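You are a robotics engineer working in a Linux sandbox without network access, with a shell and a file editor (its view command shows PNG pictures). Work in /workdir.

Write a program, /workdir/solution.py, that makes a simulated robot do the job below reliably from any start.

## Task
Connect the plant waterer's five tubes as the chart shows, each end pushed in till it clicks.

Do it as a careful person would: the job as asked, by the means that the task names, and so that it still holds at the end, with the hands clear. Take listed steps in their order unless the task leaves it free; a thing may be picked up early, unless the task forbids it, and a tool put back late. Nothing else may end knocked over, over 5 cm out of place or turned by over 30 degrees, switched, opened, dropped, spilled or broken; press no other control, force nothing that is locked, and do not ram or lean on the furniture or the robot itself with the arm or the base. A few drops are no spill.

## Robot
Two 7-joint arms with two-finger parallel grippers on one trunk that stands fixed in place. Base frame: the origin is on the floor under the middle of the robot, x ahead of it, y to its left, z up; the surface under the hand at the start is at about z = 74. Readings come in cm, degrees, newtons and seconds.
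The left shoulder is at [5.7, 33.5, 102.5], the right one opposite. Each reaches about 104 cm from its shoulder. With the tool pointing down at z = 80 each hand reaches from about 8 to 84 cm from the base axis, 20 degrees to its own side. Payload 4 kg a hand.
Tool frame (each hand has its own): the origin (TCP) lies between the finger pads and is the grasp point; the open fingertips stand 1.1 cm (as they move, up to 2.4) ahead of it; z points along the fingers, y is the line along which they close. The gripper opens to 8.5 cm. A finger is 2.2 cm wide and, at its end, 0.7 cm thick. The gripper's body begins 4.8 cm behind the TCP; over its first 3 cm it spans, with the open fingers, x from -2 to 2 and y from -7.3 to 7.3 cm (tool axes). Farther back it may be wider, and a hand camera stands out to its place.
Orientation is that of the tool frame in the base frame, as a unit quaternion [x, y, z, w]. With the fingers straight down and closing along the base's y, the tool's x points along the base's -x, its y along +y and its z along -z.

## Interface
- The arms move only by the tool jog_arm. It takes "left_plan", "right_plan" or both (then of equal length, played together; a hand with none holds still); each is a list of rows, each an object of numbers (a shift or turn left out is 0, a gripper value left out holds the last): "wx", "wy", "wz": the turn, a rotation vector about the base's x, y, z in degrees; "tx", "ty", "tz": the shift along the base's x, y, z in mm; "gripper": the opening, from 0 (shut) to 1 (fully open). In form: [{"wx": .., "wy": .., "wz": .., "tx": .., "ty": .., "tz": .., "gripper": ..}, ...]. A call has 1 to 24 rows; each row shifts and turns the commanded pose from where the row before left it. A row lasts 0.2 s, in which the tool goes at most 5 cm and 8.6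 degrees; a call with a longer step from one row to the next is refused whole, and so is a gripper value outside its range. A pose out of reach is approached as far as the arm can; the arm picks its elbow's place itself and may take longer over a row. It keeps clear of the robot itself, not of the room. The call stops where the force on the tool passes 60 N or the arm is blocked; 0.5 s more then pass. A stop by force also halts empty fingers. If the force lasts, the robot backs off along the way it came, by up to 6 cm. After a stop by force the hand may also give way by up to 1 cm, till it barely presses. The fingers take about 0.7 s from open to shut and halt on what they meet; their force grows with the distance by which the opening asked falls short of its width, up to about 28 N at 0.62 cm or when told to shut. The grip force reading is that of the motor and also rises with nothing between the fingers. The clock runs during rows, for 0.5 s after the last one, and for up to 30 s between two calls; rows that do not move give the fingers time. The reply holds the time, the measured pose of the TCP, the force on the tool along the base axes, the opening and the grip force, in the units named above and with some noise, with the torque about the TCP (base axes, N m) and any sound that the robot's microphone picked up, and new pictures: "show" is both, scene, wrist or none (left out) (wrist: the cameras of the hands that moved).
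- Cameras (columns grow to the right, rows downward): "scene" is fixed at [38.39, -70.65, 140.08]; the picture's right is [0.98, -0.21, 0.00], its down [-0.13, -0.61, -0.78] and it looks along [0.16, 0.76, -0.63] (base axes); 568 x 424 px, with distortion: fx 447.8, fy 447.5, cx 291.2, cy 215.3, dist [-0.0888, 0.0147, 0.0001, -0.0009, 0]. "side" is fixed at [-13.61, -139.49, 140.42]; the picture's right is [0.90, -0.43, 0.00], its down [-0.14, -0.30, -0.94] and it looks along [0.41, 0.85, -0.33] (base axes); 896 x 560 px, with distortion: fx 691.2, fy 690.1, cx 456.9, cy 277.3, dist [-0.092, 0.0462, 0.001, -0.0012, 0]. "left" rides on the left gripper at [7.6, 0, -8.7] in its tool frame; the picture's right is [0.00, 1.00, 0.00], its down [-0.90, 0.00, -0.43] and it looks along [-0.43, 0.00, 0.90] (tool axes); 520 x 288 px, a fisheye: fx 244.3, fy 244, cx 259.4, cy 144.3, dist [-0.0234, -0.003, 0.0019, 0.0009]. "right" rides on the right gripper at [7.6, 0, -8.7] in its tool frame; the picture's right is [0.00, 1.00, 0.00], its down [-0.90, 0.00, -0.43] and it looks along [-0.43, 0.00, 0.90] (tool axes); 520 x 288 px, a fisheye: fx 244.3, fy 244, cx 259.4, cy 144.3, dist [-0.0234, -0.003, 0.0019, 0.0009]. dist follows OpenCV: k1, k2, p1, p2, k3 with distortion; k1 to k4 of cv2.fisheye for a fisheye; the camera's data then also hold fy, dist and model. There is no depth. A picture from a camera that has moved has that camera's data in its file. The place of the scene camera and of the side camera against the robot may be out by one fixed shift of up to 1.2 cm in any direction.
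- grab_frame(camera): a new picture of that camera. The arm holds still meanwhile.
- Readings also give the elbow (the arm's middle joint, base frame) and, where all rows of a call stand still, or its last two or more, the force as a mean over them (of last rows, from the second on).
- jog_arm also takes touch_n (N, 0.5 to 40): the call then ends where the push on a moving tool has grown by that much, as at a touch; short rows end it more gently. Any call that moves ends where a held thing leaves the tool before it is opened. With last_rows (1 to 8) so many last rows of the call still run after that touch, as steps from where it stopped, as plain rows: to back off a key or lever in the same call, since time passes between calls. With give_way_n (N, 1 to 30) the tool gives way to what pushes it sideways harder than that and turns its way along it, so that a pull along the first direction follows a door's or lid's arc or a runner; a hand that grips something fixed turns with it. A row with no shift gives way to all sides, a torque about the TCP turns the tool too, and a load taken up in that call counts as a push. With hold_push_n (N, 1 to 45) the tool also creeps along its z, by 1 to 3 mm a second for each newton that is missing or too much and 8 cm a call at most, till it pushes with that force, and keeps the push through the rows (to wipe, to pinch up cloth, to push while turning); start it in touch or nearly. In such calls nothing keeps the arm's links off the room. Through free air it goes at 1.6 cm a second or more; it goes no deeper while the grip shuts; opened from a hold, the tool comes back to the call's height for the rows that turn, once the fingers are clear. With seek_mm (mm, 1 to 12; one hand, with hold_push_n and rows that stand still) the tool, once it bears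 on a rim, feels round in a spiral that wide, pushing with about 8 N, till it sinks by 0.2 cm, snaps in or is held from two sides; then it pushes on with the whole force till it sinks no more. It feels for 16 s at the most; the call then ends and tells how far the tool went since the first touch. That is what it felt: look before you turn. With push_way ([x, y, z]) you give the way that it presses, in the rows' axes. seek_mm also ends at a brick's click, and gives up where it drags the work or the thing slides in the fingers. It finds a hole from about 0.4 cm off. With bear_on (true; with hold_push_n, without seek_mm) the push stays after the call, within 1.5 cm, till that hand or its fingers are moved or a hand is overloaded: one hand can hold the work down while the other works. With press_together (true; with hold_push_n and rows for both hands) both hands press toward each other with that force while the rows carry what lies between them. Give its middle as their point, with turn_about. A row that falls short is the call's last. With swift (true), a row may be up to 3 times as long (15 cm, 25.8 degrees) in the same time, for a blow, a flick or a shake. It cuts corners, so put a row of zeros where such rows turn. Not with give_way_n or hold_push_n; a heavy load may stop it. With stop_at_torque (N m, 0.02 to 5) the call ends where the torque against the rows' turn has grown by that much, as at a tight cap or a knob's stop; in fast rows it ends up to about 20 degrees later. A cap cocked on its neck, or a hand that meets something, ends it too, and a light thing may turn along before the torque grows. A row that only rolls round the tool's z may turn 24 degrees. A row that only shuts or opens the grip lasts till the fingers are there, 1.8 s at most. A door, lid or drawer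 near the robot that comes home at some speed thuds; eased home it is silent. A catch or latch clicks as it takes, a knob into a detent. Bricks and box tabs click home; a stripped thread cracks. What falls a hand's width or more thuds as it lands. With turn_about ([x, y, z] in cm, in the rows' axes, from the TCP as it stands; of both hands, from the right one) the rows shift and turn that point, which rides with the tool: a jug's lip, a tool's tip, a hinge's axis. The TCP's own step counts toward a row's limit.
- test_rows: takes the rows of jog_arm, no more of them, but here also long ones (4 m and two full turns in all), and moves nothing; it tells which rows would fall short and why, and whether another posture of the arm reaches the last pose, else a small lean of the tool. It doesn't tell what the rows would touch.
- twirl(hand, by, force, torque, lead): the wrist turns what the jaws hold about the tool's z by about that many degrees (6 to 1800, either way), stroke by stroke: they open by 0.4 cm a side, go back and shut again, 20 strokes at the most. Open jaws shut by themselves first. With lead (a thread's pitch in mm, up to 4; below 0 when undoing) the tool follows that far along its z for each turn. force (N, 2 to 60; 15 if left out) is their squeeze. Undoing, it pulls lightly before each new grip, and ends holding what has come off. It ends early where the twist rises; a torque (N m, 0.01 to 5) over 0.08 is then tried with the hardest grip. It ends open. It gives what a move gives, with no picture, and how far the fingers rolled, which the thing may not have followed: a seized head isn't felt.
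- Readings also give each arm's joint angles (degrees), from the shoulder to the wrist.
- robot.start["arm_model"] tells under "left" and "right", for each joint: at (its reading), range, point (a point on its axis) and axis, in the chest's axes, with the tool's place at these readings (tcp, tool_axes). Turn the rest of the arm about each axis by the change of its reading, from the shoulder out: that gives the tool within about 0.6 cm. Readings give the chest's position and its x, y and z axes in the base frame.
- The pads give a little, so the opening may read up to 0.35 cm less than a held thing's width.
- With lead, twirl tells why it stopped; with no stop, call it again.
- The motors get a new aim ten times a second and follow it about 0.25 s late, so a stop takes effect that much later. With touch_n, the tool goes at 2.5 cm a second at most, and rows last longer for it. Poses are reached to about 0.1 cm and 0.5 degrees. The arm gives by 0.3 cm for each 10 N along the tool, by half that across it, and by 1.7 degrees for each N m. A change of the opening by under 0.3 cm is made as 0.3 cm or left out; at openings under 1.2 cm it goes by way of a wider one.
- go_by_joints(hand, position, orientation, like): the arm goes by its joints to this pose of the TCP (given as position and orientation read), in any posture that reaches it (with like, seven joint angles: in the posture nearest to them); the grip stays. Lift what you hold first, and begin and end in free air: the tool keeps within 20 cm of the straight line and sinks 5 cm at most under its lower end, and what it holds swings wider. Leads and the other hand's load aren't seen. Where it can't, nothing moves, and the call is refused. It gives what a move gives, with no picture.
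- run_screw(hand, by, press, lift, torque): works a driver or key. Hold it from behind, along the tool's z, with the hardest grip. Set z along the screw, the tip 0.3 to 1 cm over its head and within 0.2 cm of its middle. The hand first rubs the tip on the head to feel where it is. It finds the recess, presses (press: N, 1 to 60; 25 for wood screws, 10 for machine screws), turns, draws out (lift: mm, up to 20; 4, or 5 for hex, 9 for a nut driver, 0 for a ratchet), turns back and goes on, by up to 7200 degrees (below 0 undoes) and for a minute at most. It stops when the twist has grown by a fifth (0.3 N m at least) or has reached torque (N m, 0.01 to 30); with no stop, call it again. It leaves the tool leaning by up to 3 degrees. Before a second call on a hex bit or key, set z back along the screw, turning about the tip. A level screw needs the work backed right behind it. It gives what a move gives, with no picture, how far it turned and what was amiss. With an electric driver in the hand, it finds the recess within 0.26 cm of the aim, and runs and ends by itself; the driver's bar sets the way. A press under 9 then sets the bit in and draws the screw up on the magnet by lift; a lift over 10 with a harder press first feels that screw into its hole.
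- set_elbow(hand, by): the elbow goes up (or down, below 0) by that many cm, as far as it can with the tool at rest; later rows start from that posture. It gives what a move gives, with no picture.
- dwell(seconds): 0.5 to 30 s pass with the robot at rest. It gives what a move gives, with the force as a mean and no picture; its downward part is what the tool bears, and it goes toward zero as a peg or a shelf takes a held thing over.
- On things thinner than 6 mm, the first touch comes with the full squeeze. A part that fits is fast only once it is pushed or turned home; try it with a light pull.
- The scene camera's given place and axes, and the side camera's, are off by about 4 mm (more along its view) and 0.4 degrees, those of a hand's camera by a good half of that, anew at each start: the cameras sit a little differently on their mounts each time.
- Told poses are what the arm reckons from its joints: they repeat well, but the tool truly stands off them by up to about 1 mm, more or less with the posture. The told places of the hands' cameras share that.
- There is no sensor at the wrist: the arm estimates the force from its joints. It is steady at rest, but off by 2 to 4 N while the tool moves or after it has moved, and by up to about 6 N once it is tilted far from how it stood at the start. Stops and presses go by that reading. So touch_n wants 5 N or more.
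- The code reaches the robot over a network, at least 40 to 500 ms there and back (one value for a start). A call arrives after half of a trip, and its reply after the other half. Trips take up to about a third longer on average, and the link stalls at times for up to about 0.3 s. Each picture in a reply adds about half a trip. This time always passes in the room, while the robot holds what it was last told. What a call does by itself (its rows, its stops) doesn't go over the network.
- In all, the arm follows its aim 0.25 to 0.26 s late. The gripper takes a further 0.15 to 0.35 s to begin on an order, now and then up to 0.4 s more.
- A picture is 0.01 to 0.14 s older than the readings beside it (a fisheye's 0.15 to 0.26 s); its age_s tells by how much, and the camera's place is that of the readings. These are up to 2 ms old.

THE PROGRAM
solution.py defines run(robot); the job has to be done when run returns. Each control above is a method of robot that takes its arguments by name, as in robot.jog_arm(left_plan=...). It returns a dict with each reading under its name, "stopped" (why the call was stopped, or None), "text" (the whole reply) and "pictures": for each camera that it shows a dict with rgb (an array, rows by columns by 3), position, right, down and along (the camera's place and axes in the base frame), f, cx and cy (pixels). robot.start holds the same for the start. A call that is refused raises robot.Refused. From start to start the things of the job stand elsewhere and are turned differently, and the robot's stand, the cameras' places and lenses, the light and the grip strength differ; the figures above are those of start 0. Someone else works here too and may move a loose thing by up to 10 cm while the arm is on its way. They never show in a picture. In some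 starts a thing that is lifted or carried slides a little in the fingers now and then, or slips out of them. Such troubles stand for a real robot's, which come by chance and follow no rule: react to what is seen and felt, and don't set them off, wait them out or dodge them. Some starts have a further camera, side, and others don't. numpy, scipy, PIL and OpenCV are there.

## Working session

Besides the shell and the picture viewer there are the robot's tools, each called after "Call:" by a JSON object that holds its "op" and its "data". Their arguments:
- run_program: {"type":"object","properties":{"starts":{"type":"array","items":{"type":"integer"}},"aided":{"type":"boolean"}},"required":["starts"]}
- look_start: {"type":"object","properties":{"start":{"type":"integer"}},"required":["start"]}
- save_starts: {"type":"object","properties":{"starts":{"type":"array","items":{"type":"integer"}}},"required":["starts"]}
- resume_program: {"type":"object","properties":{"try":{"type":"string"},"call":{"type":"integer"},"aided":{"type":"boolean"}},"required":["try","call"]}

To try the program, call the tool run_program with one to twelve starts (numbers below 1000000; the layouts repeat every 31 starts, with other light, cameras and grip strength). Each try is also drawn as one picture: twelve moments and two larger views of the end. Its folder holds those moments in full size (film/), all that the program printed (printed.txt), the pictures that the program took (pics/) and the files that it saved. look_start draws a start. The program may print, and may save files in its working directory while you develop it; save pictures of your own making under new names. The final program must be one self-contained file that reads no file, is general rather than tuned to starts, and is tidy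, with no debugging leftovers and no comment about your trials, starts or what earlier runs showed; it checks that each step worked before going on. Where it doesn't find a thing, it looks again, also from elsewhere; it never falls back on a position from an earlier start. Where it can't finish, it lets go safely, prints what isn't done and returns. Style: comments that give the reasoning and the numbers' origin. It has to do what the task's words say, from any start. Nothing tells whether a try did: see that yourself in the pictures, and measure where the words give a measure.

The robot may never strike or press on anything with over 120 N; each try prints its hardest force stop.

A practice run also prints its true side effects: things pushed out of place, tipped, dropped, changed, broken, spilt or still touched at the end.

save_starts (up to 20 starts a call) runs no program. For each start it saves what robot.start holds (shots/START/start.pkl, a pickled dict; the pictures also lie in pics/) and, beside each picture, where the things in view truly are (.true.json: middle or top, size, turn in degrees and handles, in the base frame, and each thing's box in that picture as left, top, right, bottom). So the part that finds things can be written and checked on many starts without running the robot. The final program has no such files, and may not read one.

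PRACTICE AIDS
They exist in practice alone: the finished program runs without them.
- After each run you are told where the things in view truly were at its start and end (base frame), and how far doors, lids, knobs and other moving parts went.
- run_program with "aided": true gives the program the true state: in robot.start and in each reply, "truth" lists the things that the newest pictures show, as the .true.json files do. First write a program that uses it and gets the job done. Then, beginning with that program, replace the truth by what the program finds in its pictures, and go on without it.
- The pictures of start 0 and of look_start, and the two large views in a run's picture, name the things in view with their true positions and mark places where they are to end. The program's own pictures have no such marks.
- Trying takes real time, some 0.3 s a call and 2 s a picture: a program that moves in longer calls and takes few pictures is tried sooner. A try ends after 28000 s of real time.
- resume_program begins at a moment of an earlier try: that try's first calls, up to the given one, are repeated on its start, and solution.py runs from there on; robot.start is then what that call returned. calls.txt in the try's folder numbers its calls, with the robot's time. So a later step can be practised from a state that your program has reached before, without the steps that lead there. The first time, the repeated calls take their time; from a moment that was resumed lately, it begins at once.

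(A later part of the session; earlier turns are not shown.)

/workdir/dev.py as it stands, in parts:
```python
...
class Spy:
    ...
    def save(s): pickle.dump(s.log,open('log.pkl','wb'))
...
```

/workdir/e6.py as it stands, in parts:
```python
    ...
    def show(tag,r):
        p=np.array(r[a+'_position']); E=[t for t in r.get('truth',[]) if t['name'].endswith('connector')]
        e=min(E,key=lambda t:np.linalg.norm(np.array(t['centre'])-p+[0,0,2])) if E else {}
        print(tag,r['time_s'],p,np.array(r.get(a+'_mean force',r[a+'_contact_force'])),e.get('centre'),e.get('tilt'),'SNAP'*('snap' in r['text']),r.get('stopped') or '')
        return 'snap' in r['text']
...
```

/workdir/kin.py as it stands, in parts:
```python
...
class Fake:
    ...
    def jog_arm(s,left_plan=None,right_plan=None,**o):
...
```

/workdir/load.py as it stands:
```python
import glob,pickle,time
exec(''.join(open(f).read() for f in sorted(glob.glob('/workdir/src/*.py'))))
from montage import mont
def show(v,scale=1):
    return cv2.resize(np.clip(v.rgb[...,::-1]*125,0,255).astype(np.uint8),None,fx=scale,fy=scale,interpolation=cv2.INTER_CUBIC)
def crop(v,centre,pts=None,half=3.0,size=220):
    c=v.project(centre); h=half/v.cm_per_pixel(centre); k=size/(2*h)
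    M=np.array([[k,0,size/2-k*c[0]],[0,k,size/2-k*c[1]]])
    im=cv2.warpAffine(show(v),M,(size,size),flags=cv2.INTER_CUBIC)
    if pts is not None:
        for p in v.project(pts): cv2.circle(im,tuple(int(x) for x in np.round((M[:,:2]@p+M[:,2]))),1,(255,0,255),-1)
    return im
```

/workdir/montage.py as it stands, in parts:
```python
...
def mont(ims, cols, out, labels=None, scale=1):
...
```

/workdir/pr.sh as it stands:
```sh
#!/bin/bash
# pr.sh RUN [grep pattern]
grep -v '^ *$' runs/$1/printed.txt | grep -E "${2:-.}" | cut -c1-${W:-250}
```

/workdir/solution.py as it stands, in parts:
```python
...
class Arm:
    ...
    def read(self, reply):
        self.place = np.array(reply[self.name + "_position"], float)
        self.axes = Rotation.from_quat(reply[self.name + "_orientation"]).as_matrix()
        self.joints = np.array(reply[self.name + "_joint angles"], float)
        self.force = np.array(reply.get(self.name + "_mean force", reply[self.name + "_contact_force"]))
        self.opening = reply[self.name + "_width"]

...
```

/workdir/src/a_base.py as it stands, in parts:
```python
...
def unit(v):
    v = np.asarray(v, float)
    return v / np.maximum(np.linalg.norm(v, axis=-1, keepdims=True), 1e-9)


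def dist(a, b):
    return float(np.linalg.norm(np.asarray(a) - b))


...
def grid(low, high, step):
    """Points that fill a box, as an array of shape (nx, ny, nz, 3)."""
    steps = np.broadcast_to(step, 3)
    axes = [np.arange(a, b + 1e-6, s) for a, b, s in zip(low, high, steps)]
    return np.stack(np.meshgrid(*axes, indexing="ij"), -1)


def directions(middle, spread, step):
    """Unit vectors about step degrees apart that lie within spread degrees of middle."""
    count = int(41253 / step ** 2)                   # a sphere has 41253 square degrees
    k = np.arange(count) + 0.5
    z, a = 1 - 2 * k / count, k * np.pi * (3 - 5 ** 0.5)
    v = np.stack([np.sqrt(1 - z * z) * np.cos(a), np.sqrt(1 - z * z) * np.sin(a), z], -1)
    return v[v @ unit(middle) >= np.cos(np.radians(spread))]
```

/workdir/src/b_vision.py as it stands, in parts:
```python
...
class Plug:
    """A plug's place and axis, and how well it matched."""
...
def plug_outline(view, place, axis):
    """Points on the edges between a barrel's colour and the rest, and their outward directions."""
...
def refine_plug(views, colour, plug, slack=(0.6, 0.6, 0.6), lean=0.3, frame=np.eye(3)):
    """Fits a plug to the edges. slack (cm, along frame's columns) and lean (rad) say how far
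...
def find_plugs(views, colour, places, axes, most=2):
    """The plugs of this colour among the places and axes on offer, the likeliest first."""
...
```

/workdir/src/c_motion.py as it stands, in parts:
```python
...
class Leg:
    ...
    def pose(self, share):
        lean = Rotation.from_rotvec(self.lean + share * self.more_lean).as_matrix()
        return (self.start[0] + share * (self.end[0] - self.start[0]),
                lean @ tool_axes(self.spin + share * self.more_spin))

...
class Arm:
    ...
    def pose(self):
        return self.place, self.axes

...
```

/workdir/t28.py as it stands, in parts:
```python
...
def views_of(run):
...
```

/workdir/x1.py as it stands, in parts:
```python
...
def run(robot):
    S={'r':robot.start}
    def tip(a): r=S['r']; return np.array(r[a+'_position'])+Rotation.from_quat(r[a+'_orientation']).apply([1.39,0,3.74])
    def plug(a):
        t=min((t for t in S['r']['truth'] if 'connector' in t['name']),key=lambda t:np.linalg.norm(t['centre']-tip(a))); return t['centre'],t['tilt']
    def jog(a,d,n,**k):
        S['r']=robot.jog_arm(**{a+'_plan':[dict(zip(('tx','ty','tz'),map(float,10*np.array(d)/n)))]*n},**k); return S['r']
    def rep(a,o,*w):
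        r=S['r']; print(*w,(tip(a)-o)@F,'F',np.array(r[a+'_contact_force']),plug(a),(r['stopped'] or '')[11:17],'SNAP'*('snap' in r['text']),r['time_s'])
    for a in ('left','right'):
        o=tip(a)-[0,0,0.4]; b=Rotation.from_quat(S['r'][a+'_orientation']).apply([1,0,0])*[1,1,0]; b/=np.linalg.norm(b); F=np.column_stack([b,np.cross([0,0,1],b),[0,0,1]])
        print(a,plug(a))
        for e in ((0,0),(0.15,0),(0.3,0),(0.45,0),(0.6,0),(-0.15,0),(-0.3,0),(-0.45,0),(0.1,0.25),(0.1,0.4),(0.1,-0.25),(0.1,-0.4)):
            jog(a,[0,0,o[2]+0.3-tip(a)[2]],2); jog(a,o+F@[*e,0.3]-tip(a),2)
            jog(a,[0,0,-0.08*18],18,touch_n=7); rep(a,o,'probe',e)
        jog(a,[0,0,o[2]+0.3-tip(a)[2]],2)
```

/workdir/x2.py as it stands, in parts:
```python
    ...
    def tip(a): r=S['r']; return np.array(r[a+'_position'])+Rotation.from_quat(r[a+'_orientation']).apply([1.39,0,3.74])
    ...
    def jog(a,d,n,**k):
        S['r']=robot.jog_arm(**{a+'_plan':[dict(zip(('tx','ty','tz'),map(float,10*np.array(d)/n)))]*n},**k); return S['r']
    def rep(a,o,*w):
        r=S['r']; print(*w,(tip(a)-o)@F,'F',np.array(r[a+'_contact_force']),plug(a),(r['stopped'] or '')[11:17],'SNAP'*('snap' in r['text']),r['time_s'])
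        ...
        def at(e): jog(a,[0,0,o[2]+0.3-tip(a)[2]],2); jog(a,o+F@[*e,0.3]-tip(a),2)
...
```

Call:
{"op": "run_program", "data": {"starts": [101,97], "aided": false}}

```text
start 101: the program ran to its end; ended at 301 s after 132 calls; force stops 0; side effects: none; picture: runs/021_start101/film.png
truly, at the start (base frame, cm): blue tube middle [44.6, 27.1, 74.4]; blue tube connector middle [54.1, 28.4, 74.7], turned -96.0 degrees; blue tube connector middle [53.7, 24.0, 74.7], turned -96.0 degrees; black tube middle [35.6, 20.4, 74.4]; black tube connector middle [45.2, 21.6, 74.7], turned -96.0 degrees; black tube connector middle [44.7, 17.3, 74.7], turned -96.0 degrees; green tube middle [33.7, 10.4, 74.4]; green tube connector middle [43.4, 11.2, 74.7], turned -99.0 degrees; green tube connector middle [42.7, 6.9, 74.7], turned -99.0 degrees; red tube middle [27.3, -27.0, 74.4]; red tube connector middle [35.4, -21.7, 74.7], turned -70.0 degrees; red tube connector middle [36.9, -25.9, 74.7], turned -70.0 degrees; yellow tube middle [26.5, -37.8, 74.4]; yellow tube connector middle [34.3, -32.0, 74.7], turned -67.0 degrees; yellow tube connector middle [36.1, -36.1, 74.7], turned -67.0 degrees; herb trough middle [54.6, -12.7, 79.6], turned -94.0 degrees
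truly, at the end (base frame, cm): blue tube middle [44.6, 27.1, 74.4]; blue tube connector middle [54.1, 28.4, 74.7], turned -96.0 degrees; blue tube connector middle [53.7, 24.0, 74.7], turned -96.0 degrees; black tube middle [35.6, 20.4, 74.4]; black tube connector middle [45.2, 21.6, 74.7], turned -96.0 degrees; black tube connector middle [44.7, 17.3, 74.7], turned -96.0 degrees; green tube middle [33.7, 10.4, 74.4]; green tube connector middle [43.4, 11.2, 74.7], turned -99.0 degrees; green tube connector middle [42.7, 6.9, 74.7], turned -99.0 degrees; red tube middle [27.3, -27.0, 74.4]; red tube connector middle [35.4, -21.7, 74.7], turned -70.0 degrees; red tube connector middle [36.9, -25.9, 74.7], turned -70.0 degrees; yellow tube middle [26.5, -37.8, 74.4]; yellow tube connector middle [34.3, -32.0, 74.7], turned -67.0 degrees; yellow tube connector middle [36.1, -36.1, 74.7], turned -67.0 degrees; sealed water tank middle [57.6, 13.6, 79.6], turned -88.0 degrees
                                                                                                                                                                                                                                                                                                                                                                                                                                                                                                                                                                                                                                                                                                                                                                                                                                                                                                                                                                                                                                                                                                                                                                                                                                                                                                                                                                                                                                                                 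                                                                                                                                                                                                                                                                                                                                                                                                                                                                                                                                                                                                                                                                                                                                                                                                                                                                                                                                                                                                                                                                                                     
real 393 sim 301.1 calls 132

start 97: the program ran to its end; ended at 336 s after 132 calls; force stops 0; side effects: none; picture: runs/021_start97/film.png
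truly, at the start (base frame, cm): blue tube middle [46.2, 33.1, 74.5]; blue tube connector middle [54.5, 38.1, 74.7], turned -71.0 degrees; blue tube connector middle [55.8, 33.9, 74.7], turned -71.0 degrees; black tube middle [42.2, 28.2, 74.4]; black tube connector middle [51.6, 31.2, 74.7], turned -86.0 degrees; black tube connector middle [51.6, 25.5, 74.7], turned -92.0 degrees; green tube middle [36.5, 17.8, 74.4]; green tube connector middle [45.8, 20.7, 74.7], turned -86.0 degrees; green tube connector middle [46.1, 16.3, 74.7], turned -86.0 degrees; red tube middle [38.4, -15.4, 74.4]; red tube connector middle [45.7, -9.3, 74.7], turned -64.0 degrees; red tube connector middle [47.5, -12.3, 74.7], turned -58.0 degrees; yellow tube middle [38.2, -24.5, 74.6]; yellow tube connector middle [46.8, -21.1, 74.7], turned 119.0 degrees; yellow tube connector middle [47.2, -25.0, 74.8], turned 78.0 degrees; dip tube middle [55.2, 45.5, 79.9], turned 90.0 degrees
truly, at the end (base frame, cm): blue tube middle [46.2, 33.1, 74.5]; blue tube connector middle [54.5, 38.1, 74.7], turned -71.0 degrees; blue tube connector middle [55.8, 33.9, 74.7], turned -71.0 degrees; black tube middle [42.2, 28.2, 74.4]; black tube connector middle [51.6, 31.2, 74.7], turned -86.0 degrees; black tube connector middle [51.6, 25.5, 74.7], turned -92.0 degrees; green tube middle [36.5, 17.8, 74.4]; green tube connector middle [45.8, 20.7, 74.7], turned -86.0 degrees; green tube connector middle [46.1, 16.3, 74.7], turned -86.0 degrees; red tube middle [38.4, -15.4, 74.4]; red tube connector middle [45.7, -9.3, 74.7], turned -64.0 degrees; red tube connector middle [47.5, -12.3, 74.7], turned -58.0 degrees; yellow tube middle [38.2, -24.5, 74.6]; yellow tube connector middle [46.8, -21.1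, 74.7], turned 119.0 degrees; yellow tube connector middle [47.2, -25.0, 74.8], turned 78.0 degrees; sealed water tank middle [67.5, 25.1, 79.6], turned -79.0 degrees
                                                                                                                                                                                                                                                                                                                                                                                                                                                                                                                                                                                                                                                                                                                                                                                                                                                                                                                                                                                                                                                                                                                                                                                                                                                                                                                                                                                                                                                                                                                                                                                                                                                                                                                                                                                                                                                                                                                                                                                                                                                                                                                                                                                                                                                                                                                        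                                                                                                                                                                                                                                              
real 444 sim 335.7 calls 132
```

```bash
cd /workdir && for s in 101 97; do ./pr.sh 021_start$s 'slope|Mishap|Error' | head -20; done
```

```text
red right near r 45 dF [-4.34  0.02 13.67 -0.    0.01 -0.04] slope [-0.3  -0.06 -1.  ] Kdiag [-18.03 -11.91 -17.09] slip 0.02 [ 35.  47. -44. 124.  94.  64.  30.]
red left far r 61 dF [-6.27  0.42 12.61 -0.01  0.01 -0.02] slope [-0.63 -0.1  -1.  ] Kdiag [-12.28  -9.36 -15.76] slip 0.01 [   6.   47.  -37.  102.   14.    9. -148.]
yellow right near r 43 dF [-3.55  0.94 16.38 -0.01  0.02 -0.04] slope [-0.25  0.07 -1.  ] Kdiag [-17.54 -14.24 -20.48] slip 0.08 [ 30.  47. -47. 130.  98.  66.  26.]
yellow left far r 56 dF [-6.47  0.35 14.46 -0.01  0.01 -0.03] slope [-0.61  0.03 -1.  ] Kdiag [-13.09 -12.72 -18.07] slip 0.02 [  -9.   48.  -43.  109.   11.    9. -136.]
green left near r 57 dF [-4.73 -0.06 12.58  0.   -0.01 -0.04] slope [-0.34 -0.02 -1.  ] Kdiag [-17.12  -6.95 -15.72] slip 0.07 [ 49.  53. -39.  99.  85.  63.  48.]
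green right far r 48 dF [-4.92 -0.39 17.88 -0.01 -0.01 -0.02] slope [-0.56  0.04 -1.  ] Kdiag [-11.19 -13.13 -22.35] slip 0.01 [ -37.   47.  -49.  118.    3.   11. -114.]
blue left near r 54 dF [-5.18  0.16 13.17  0.   -0.01 -0.04] slope [-0.46  0.09 -1.  ] Kdiag [-15.55  -7.15 -16.46] slip 0.03 [ 47.  51. -38. 106.  87.  62.  44.]
blue right far r 46 dF [-4.18 -0.68 19.21 -0.01 -0.01 -0.02] slope [-0.27  0.   -1.  ] Kdiag [-19.22 -11.51 -24.01] slip 0.06 [ -50.   49.  -52.  116.    3.   19. -105.]
black right near r 48 dF [-5.07  0.21 13.36  0.    0.03 -0.05] slope [-0.26  0.08 -1.  ] Kdiag [-22.65  -8.89 -16.7 ] slip 0.13 [ 39.  48. -42. 118.  90.  63.  34.]
black left far r 55 dF [-4.66  0.91 14.39 -0.    0.01 -0.01] slope [-0.41 -0.01 -1.  ] Kdiag [-14.25  -8.63 -17.99] slip 0.29 [ -32.   56.  -57.   92.   13.   41. -109.]
red right near r 60 dF [-4.26  1.01 10.69 -0.01 -0.01 -0.03] slope [-0.38  0.11 -1.  ] Kdiag [-15.3  -10.08 -13.36] slip 0.02 [ 32.  52. -39. 102.  92.  55.  56.]
red left far r 63 dF [-5.05  1.05 12.32 -0.01  0.   -0.02] slope [-0.36  0.02 -1.  ] Kdiag [-17.71  -8.77 -15.4 ] slip 0.02 [ -12.   53.  -43.   94.   16.   18. -139.]
yellow right near r 57 dF [-5.17  0.41 13.38 -0.    0.01 -0.05] slope [-0.39  0.2  -1.  ] Kdiag [-16.64  -7.7  -16.73] slip 0.02 [ 28.  50. -38. 107.  96.  53.  53.]
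yellow left far r 59 dF [-5.39  0.46 13.57 -0.01  0.01 -0.02] slope [-0.37 -0.09 -1.  ] Kdiag [-18.52 -12.42 -16.96] slip 0.01 [ -24.   53.  -46.   98.   12.   21. -128.]
green left near r 59 dF [-5.7  -0.19 11.77  0.01 -0.02 -0.05] slope [-0.42 -0.14 -1.  ] Kdiag [-15.84  -7.4  -14.71] slip 0.15 [ 31.  52. -39. 101.  90.  57.  54.]
green right far r 62 dF [-5.26 -0.14 12.57 -0.   -0.01 -0.02] slope [-0.43  0.12 -1.  ] Kdiag [-16.33 -11.28 -15.71] slip 0.02 [ -16.   56.  -47.   90.   14.   26. -129.]
blue left near r 56 dF [-4.97  0.28 11.53  0.01  0.02 -0.03] slope [-0.42  0.03 -1.  ] Kdiag [-14.7   -8.8  -14.41] slip 0.03 [ 28.  50. -38. 107.  93.  56.  50.]
blue right far r 60 dF [-4.02 -0.47 11.6  -0.01 -0.01 -0.01] slope [-0.27  0.01 -1.  ] Kdiag [-18.58  -9.61 -14.5 ] slip 0.06 [ -27.   58.  -50.   91.   14.   30. -120.]
black right near r 62 dF [-6.04  0.39 11.67 -0.01  0.01 -0.03] slope [-0.36  0.13 -1.  ] Kdiag [-21.54  -6.77 -14.59] slip 0.09 [ 37.  54. -36.  95.  88.  55.  60.]
black left far r 61 dF [-3.94  0.71 11.65 -0.    0.01 -0.02] slope [-0.39 -0.01 -1.  ] Kdiag [-12.63  -9.49 -14.56] slip 0.25 [-35.  65. -57.  66.  16.  62. -99.]
```

```bash
cd /workdir && python3 - <<'EOF'
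s=open('x1.py').read()
s=s[:s.index("        for e in ((0,0),(0.15")]+'''        def at(e): jog(a,[0,0,o[2]+0.35-tip(a)[2]],2); jog(a,o+F@[*e,0.35]-tip(a),2)
        rad=(o-[5.7,33.5*(1 if a=='left' else -1),0])*[1,1,0]; rad/=np.linalg.norm(rad)
        def push(free,lean=0):
            row=lambda d: dict(zip(('tx','ty','tz'),map(float,d)))
            S['r']=robot.jog_arm(**{a+'_plan':[row([0,0,-1.5])]*free+[row(1.5*(lean*b-0.38*rad-[0,0,1]))]*18},touch_n=22)
        for e in ((-0.45,0),(0.1,0.5),(-0.3,0)):
            at(e); push(4); rep(a,o,'rim',e)
        at((-0.3,0)); jog(a,[0,0,-0.2*14],14,touch_n=22); rep(a,o,'rim plain')
        for e in ((-0.2,0),(0.1,0),(-0.4,0)):
            at(e); push(4); rep(a,o,'push',e)
            if (tip(a)-o)[2]<-0.45: break
        for lean in (0.5,-0.5,0.8):
            if 'snap' in S['r']['text']: break
            push(0,lean); rep(a,o,'lean',lean)
'''
open('solution.py','w').write(s); open('x2.py','w').write(s)
EOF
```

```text
(no output)
```

Call:
{"op": "resume_program", "data": {"try": "017_start96", "call": 215, "aided": true}}

```text
start 96: the program ran to its end; ended at 484 s after 31 calls; force stops 0; side effects: wt green tube a is still touched; wt green tube b is still touched; picture: runs/022_start96/film.png
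truly, at the start (base frame, cm): blue tube middle [41.4, 34.6, 74.4]; blue tube connector middle [50.6, 32.0, 74.7], turned -118.0 degrees; blue tube connector middle [49.7, 30.4, 74.7], turned -105.0 degrees; black tube middle [35.9, 22.7, 75.9]; black tube connector middle [45.0, 25.0, 74.9], turned 134.0 degrees; black tube connector middle [44.7, 20.0, 74.7], turned 69.0 degrees; green tube middle [32.7, 15.0, 74.3]; green tube connector middle [42.3, 14.3, 74.7], turned -107.0 degrees; green tube connector middle [41.0, 10.1, 74.7], turned -107.0 degrees; red tube middle [37.9, -22.4, 74.4]; red tube connector middle [45.6, -16.5, 74.7], turned -66.0 degrees; red tube connector middle [47.4, -20.6, 74.7], turned -66.0 degrees; yellow tube middle [43.8, -29.5, 74.4]; yellow tube connector middle [53.3, -28.0, 74.7], turned -94.0 degrees; yellow tube connector middle [53.0, -32.4, 74.7], turned -94.0 degrees; herb trough middle [64.0, -8.9, 79.6], turned -91.0 degrees
truly, at the end (base frame, cm): blue tube middle [41.4, 34.6, 74.4]; blue tube connector middle [50.6, 32.0, 74.7], turned -118.0 degrees; blue tube connector middle [49.7, 30.4, 74.7], turned -105.0 degrees; black tube middle [35.9, 22.7, 75.9]; black tube connector middle [45.0, 25.0, 74.9], turned 134.0 degrees; black tube connector middle [44.7, 20.0, 74.7], turned 69.0 degrees; green tube middle [56.1, -10.5, 90.8]; green tube connector middle [62.0, -13.3, 82.9], turned 140.0 degrees; green tube connector middle [50.6, -9.6, 80.7], turned 112.0 degrees; red tube middle [55.6, -1.5, 90.7]; red tube connector middle [62.2, -5.1, 82.9], turned -178.0 degrees; red tube connector middle [50.3, 1.8, 80.7], turned -147.0 degrees; yellow tube middle [56.3, -0.6, 90.7]; yellow tube connector middle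 [50.4, -2.0, 80.7], turned 64.0 degrees; yellow tube connector middle [62.3, 3.1, 82.9], turned 40.0 degrees; herb trough middle [63.7, -9.2, 79.6], turned -91.0 degrees
left ([50.6, -9.8, 82.1], 0)
rim (-0.45, 0) [-0.44  0.09  0.02] F [ 0.9  3.4 -1.3] ([51.1, -9.8, 81.7], 1) row 15  431.2
rim (0.1, 0.5) [0.06 0.64 0.02] F [0.4 3.6 1. ] ([50.5, -10.4, 81.7], 1) row 15  436.8
rim (-0.3, 0) [-0.33  0.   -0.  ] F [0.9 2.5 0. ] ([50.9, -9.7, 81.7], 2) row 15  442.2
rim plain [-0.41  0.06 -0.03] F [0.3 2.1 0.4] ([50.9, -9.8, 81.7], 1) row 10  446.8
push (-0.2, 0) [-0.13 -0.1  -0.98] F [ 1.1  2.4 -0.5] ([50.6, -9.6, 80.7], 1) row 22 SNAP 453.7
right ([62.4, -12.9, 84.3], 0)
rim (-0.45, 0) [-0.49  0.06 -0.06] F [ 0.9 -0.3 -0.7] ([62.6, -12.5, 83.9], 0) row 14  459.0
rim (0.1, 0.5) [ 0.06  0.49 -0.04] F [-0.3 -0.8  1. ] ([62.8, -13.2, 83.9], 1) row 14  464.2
rim (-0.3, 0) [-0.33  0.06 -0.04] F [-1.5 -0.6  3.2] ([62.6, -12.7, 83.9], 0) row 13  469.3
rim plain [-0.37  0.03 -0.18] F [-0.9 -1.8  0.8] ([62.6, -12.6, 83.8], 7) row 11  474.0
push (-0.2, 0) [-0.11 -0.07 -0.7 ] F [1.5 0.3 2.8] ([62.4, -12.8, 83.3], 6) row 18  480.0
lean 0.5 [ 0.47 -0.2  -1.17] F [-1.   0.7 -0.7] ([62.0, -13.3, 82.9], 1) row 15 SNAP 483.6
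```

```bash
cd /workdir && cat > t39.py <<'EOF'
# all takes: dump views + truth for offline work
from t28 import *
data=[]
for d in sys.argv[1:]:
    run=d.split('/')[-1]; log,txt,V=views_of(run)
    H=[(int(m[1]),np.array(m[2].split(),float),float(m[3]),np.array(m[4].split(),float),np.array(m[5].split(),float),float(m[6])) for m in re.finditer(r'\[(\d+) \d+s\] hanging \[(.*?)\] (\S+) \[(.*?)\] \[(.*?)\] (\S+)',txt)]
    for m in re.finditer(r'\[(\d+) \d+s\] close \[(.*?)\] \[(.*?)\] (\S+) true \[(.*?)\]',txt):
        i=int(m[1]); h=[x for x in H if x[0]<i][-1]; p=np.array(m[2].split(),float); ks=[k for k in sorted(V) if k<=i][-4:]+[k for k in sorted(V) if i<k<=i+3][:1]
        t=min((t for t in log[i][2]['truth'] if 'connector' in t['name']),key=lambda t:dist(t['centre'],p))
        tr=[min((u['centre'] for u in log[k][2]['truth'] if u['name']==t['name']),key=lambda c:dist(c,p)) for k in ks]
        data.append(dict(run=run,i=i,ks=ks,col=t['name'].split()[0],below=h[1],s0=h[2],far=h[3],axis0=h[4],s1=h[5],close=p,axis=np.array(m[3].split(),float),s2=float(m[4]),true=np.array(tr)))
pickle.dump(data,open('tmp/takes.pkl','wb'))
E=np.array([[dist(d['far'],d['true'][1]),dist(d['close'],d['true'][3]),d['s0'],d['s1'],d['s2'],np.ptp(d['true'][:2],axis=0).max(),np.ptp(d['true'][2:],axis=0).max(),np.ptp(d['true'],axis=0).max()] for d in data])
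print(len(E),np.percentile(E,[5,50,90,97],axis=0))
for d,e in zip(data,E):
    if e[1]>0.28 or e[4]<0.8: print(d['run'],d['i'],d['col'],e)
EOF
python3 t39.py runs/017*
```

```text
111 [[0.05 0.04 0.96 0.88 0.83 0.   0.   0.  ]
 [0.12 0.12 1.   0.98 0.98 0.   0.   0.  ]
 [0.28 0.25 1.   1.   1.   0.   0.   0.  ]
 [0.55 0.31 1.   1.   1.   0.07 0.07 0.2 ]]
017_start103 180 green [0.29 0.28 0.97 1.   0.88 0.   0.   0.  ]
017_start103 251 blue [0.34 0.31 1.   0.98 0.94 0.   0.   0.  ]
017_start103 325 black [0.29 0.26 1.   0.84 0.67 0.   0.   0.  ]
017_start112 288 green [0.28 0.3  0.94 0.91 0.92 0.1  0.   0.2 ]
017_start118 88 yellow [0.93 0.98 1.   0.98 0.71 0.2  0.3  0.4 ]
017_start96 287 green [0.6  0.14 0.91 0.94 0.78 0.2  0.   0.2 ]
017_start96 343 black [12.74 12.72  0.54  0.34  0.28  0.    0.    0.  ]
017_start98 37 red [0.67 0.75 1.   0.89 0.71 0.1  0.3  0.3 ]
```

```bash
cd /workdir && python3 - <<'EOF'
from t28 import *
for run,col,lo,hi in (('017_start98','red',25,41),('017_start118','yellow',77,92)):
    log=pickle.load(open(f'runs/{run}/log.pkl','rb'))
    for i in range(lo,hi+1):
        n,k,r=log[i]; T=[t for t in r['truth'] if t['name']==col+' tube connector']; t=min(T,key=lambda t:t['centre'][2])
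        print(i,n[:5],r.get('time_s'),t['centre'],t['tilt'])
D=pickle.load(open('tmp/takes.pkl','rb')); ims=[]
for d in D:
    if (d['run'],d['i']) in (('017_start98',37),('017_start118',88)):
        log,txt,V=views_of(d['run'])
        for k,c in zip(d['ks'],d['true']):
            v=V[k](); ims.append(crop(v,c,plug_outline(v,c,unit(d['axis']))[0],size=260))
mont(ims,5,'tmp/a.png',['']*len(ims),1)
EOF
```

```text
25 jog_a 55.0 [42.4, -14.6, 81.6] 39
26 jog_a 57.1 [35.9, -17.4, 93.2] 17
27 go_by 69.2 [50.9, -3.8, 101.7] 17
28 jog_a 70.3 [50.6, -3.9, 101.9] 18
29 jog_a 72.1 [50.4, -4.0, 102.0] 18
30 dwell 74.8 [50.4, -4.0, 102.0] 18
31 grab_ None [50.4, -4.0, 102.0] 18
32 jog_a 76.7 [50.3, -4.0, 102.1] 19
33 grab_ None [50.3, -4.0, 102.1] 19
34 jog_a 82.6 [50.3, -4.0, 102.1] 19
35 grab_ None [50.3, -4.0, 102.1] 19
36 jog_a 86.9 [50.3, -4.0, 102.1] 19
37 grab_ None [50.3, -4.0, 102.1] 19
38 jog_a 89.3 [50.3, -4.0, 102.1] 19
39 jog_a 91.0 [50.2, -4.2, 102.2] 18
40 grab_ None [50.1, -4.3, 102.2] 19
41 jog_a 93.2 [50.5, -4.3, 102.2] 19
77 jog_a 196.5 [40.5, -13.2, 94.3] 25
78 go_by 208.0 [50.9, -4.3, 101.4] 17
79 jog_a 209.0 [50.6, -4.3, 101.6] 18
80 jog_a 210.9 [50.5, -4.3, 101.6] 18
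81 dwell 213.6 [50.5, -4.3, 101.6] 18
82 grab_ None [50.5, -4.3, 101.6] 18
83 jog_a 215.4 [50.3, -4.4, 101.7] 19
84 grab_ None [50.3, -4.4, 101.7] 19
85 jog_a 221.5 [50.3, -4.4, 101.7] 19
86 grab_ None [50.3, -4.4, 101.7] 19
87 jog_a 225.7 [50.3, -4.4, 101.7] 19
88 grab_ None [50.3, -4.4, 101.7] 19
89 jog_a 227.9 [50.3, -4.4, 101.7] 19
90 jog_a 229.5 [50.1, -4.6, 101.7] 18
91 grab_ None [50.1, -4.7, 101.8] 18
92 jog_a 231.7 [50.6, -4.8, 101.7] 18
```

View /workdir/tmp/a.png

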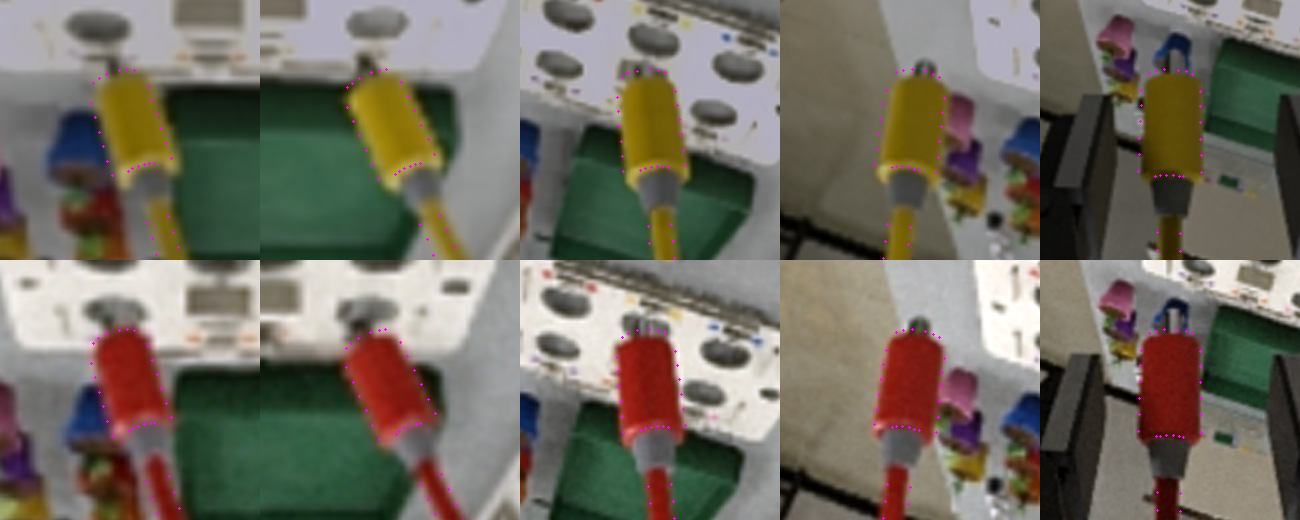

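```bash
cd /workdir && cat > t40.py <<'EOF'
from t28 import *
D=pickle.load(open('tmp/takes.pkl','rb')); cur=None; out=[]
for d in D:
    if dist(d['close'],d['true'][3])>3: continue
    if cur!=d['run']: cur=d['run']; log,txt,V=views_of(cur)
    vs=[V[k]() for k in d['ks']]; col=d['col']; p0=Plug(d['far'],d['axis0']); A=vs[-1].pose[1]
    a=refine_plug(vs[:4],col,p0); a2=refine_plug(vs,col,a)
    f=find_plugs(vs[2:4],col,grid(p0.place-1.5,p0.place+1.5,0.15),directions(p0.axis,12,5),1)
    b=refine_plug(vs[2:4],col,f[0]); b2=refine_plug(vs[2:],col,b); c=refine_plug(vs,col,b)
    t=d['true'][3]; ax=A@[0.574,0,0.819]; F=np.column_stack([A@[0.819,0,-0.574],A[:,1],ax])
    out.append([np.r_[(p.place-t)@F,p.axis@F[:,:2]*57,p.score] for p in (a,a2,b,b2,c)])
    if b.score<0.85 or dist(b.place,t)>0.3: print(d['run'],d['i'],col,f[0].score,out[-1][0],out[-1][2])
out=np.array(out); np.save('tmp/t40.npy',out)
for k,n in enumerate(('all4','all5','near2','near3','all5 from near')):
    print(n,'mean',out[:,k].mean(0),'sd',out[:,k].std(0),'max',abs(out[:,k,:3]).max(0),'min share',np.sort(out[:,k,5])[:4])
EOF
time python3 t40.py
```

```text
017_start100 343 blue 1.0 [-0.24 -0.1   0.09  0.11  0.03  0.98] [-0.29 -0.08  0.13  1.28 -0.22  1.  ]
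017_start100 434 black 1.0 [ 0.12 -0.   -0.02 -0.18  0.02  0.85] [ 0.07 -0.03  0.02  0.51 -0.05  0.84]
017_start103 325 black 1.0 [ 0.17 -0.19 -0.02  0.07 -0.01  0.66] [-0.06 -0.13  0.12 -1.3   0.19  0.77]
017_start107 340 black 1.0 [-0.14 -0.14  0.07  0.2  -0.07  0.88] [-0.26 -0.16  0.13  1.17  0.26  0.92]
017_start112 271 green 1.0 [ 0.23 -0.   -0.1  -0.06 -0.41  1.  ] [ 0.29 -0.01 -0.15 -0.27 -0.37  1.  ]
017_start97 324 black 1.0 [ 0.12 -0.    0.   -0.12  0.36  0.88] [ 0.1   0.01  0.02 -0.32  0.35  0.84]
017_start97 341 black 1.0 [-0.03 -0.06  0.01  0.04  0.2   0.87] [-0.06 -0.07  0.01  0.44  0.35  0.84]
017_start98 471 black 1.0 [ 0.03 -0.1  -0.04 -0.12  0.05  0.82] [-0.04 -0.07  0.01 -0.44 -0.03  0.78]
all4 mean [ 0.04 -0.04 -0.01 -0.07  0.    0.96] sd [0.15 0.08 0.07 0.16 0.17 0.06] max [0.85 0.33 0.38] min share [0.66 0.71 0.71 0.79]
all5 mean [ 0.04 -0.04 -0.01 -0.09  0.03  0.92] sd [0.15 0.07 0.07 0.34 0.19 0.08] max [0.85 0.33 0.37] min share [0.57 0.57 0.61 0.74]
near2 mean [ 0.02 -0.04  0.   -0.1   0.02  0.97] sd [0.1  0.06 0.06 0.67 0.21 0.05] max [0.29 0.21 0.15] min share [0.77 0.78 0.84 0.84]
near3 mean [ 0.03 -0.04 -0.01 -0.1   0.05  0.93] sd [0.1  0.06 0.06 0.71 0.24 0.06] max [0.28 0.2  0.17] min share [0.7  0.71 0.73 0.74]
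all5 from near mean [ 0.05 -0.04 -0.02 -0.14  0.04  0.93] sd [0.1  0.06 0.05 0.57 0.19 0.07] max [0.27 0.21 0.14] min share [0.56 0.65 0.68 0.74]
real	1m33.862s
user	1m33.371s
sys	0m0.288s
```

```bash
cd /workdir && for s in 103 97 102 107 112 94; do echo == $s; W=250 ./pr.sh 017_start$s 'found' | sed 's/array//g' | head -5; done; python3 - <<'EOF'
from t28 import *
ims=[];L=[]
for s,n in ((103,3),(97,3),(112,0),(102,3),(107,3),(118,0)):
    log,txt,V=views_of(f'017_start{s}')
    F=[int(m) for m in re.findall(r'\[(\d+) \d+s\] found',txt)]; i=F[n]; j=min(k for k in V if k>i)
    ims+=[show(V[i]()),show(V[j]())]; L+=[f'{s} {i}',f'{s} {j}']
mont(ims,4,'tmp/a.png',L,0.75)
EOF
```

```text
== 103
[14 28s] found {'red': (([ 35.4, -27. ]), 1.0, 0.0), 'yellow': (([ 35.85, -36.6 ]), 1.0, 0.0)}
[85 160s] found {'yellow': (([ 35.78, -36.59]), 1.0, 0.0)}
[156 304s] found {'green': (([40.08, 11.32]), 1.0, 0.05), 'blue': (([33.18, 21.67]), 1.0, 0.97), 'black': (([42.33, 19.42]), 0.9, 0.98)}
[228 451s] found {'blue': (([33.18, 21.67]), 1.0, 0.93), 'black': (([42.33, 19.42]), 0.85, 0.96)}
[298 583s] found {'black': (([29.29, 19.84]), 1.0, 0.0)}
== 97
[14 33s] found {'red': (([45.45, -9.45]), 1.0, 0.01), 'yellow': (([ 47.1 , -25.05]), 1.0, 0.0)}
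[84 186s] found {'yellow': (([ 47.26, -25.08]), 1.0, 0.0)}
[155 352s] found {'green': (([46.06, 16.09]), 1.0, 0.0), 'blue': (([54.46, 37.99]), 1.0, 0.96), 'black': (([51.46, 25.54]), 0.91, 0.88)}
[227 518s] found {'blue': (([54.36, 37.87]), 1.0, 0.99), 'black': (([51.36, 25.42]), 0.97, 0.99)}
[298 671s] found {'black': (([55.23, 26.31]), 1.0, 0.0)}
== 102
[14 33s] found {'red': (([ 49.2 , -15.15]), 1.0, 0.0), 'yellow': (([ 51.45, -20.25]), 1.0, 0.0)}
[84 179s] found {'yellow': (([ 51.54, -20.32]), 1.0, 0.0)}
[154 337s] found {'green': (([51.67, 21.14]), 1.0, 0.0), 'blue': (([42.37, 36.59]), 1.0, 0.07), 'black': (([41.77, 27.59]), 1.0, 0.0)}
[226 500s] found {'blue': (([42.37, 36.61]), 1.0, 0.0), 'black': (([41.77, 27.61]), 1.0, 0.0)}
[299 678s] found {'black': (([41.14, 27.89]), 1.0, 0.0)}
== 107
[13 26s] found {'red': (([ 52.65, -21.  ]), 1.0, 0.01), 'yellow': (([ 48.9 , -33.15]), 1.0, 0.0)}
[83 168s] found {'yellow': (([ 51.11, -36.89]), 1.0, 0.0)}
[155 355s] found {'green': (([41.16,  6.54]), 1.0, 0.02), 'blue': (([45.96, 16.59]), 1.0, 0.0), 'black': (([55.41, 18.09]), 0.87, 0.4)}
[227 511s] found {'blue': (([45.91, 21.21]), 1.0, 0.03), 'black': (([55.21, 14.01]), 0.87, 0.27)}
[298 654s] found {'black': (([54.85, 13.95]), 0.9, 0.0)}
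== 112
[14 28s] found {'red': (([ 30.  , -10.35]), 1.0, 0.0), 'yellow': (([ 34.65, -20.25]), 1.0, 0.0)}
[151 303s] found {'black': (([47.3 , -5.23]), 0.66, 0.0)}
[168 339s] found {'green': (([42.5 , 19.57]), 0.95, 0.71), 'blue': (([40.4 , 37.27]), 0.98, 0.02), 'black': (([32.9 , 24.52]), 0.99, 0.55)}
[246 512s] found {'green': (([42.62, 19.51]), 0.96, 0.43), 'black': (([34.22, 28.66]), 1.0, 0.43)}
[377 819s] found {'black': (([47.52, -4.37]), 0.67, 0.0)}
== 94
[18 47s] found {'red': (([43.95, -4.8 ]), 1.0, 0.25), 'yellow': (([ 44.7, -14.1]), 1.0, 0.78)}
[88 185s] found {'yellow': (([ 44.31, -14.08]), 1.0, 0.0)}
[158 332s] found {'green': (([46.91, 21.69]), 1.0, 0.48), 'blue': (([49.61, 38.04]), 1.0, 0.0), 'black': (([44.21, 30.09]), 1.0, 0.45)}
[230 484s] found {'green': (([46.78, 21.72]), 1.0, 0.03), 'black': (([43.18, 34.17]), 0.96, 0.16)}
[301 626s] found {'black': (([44.14, 30.13]), 0.94, 0.0)}
```

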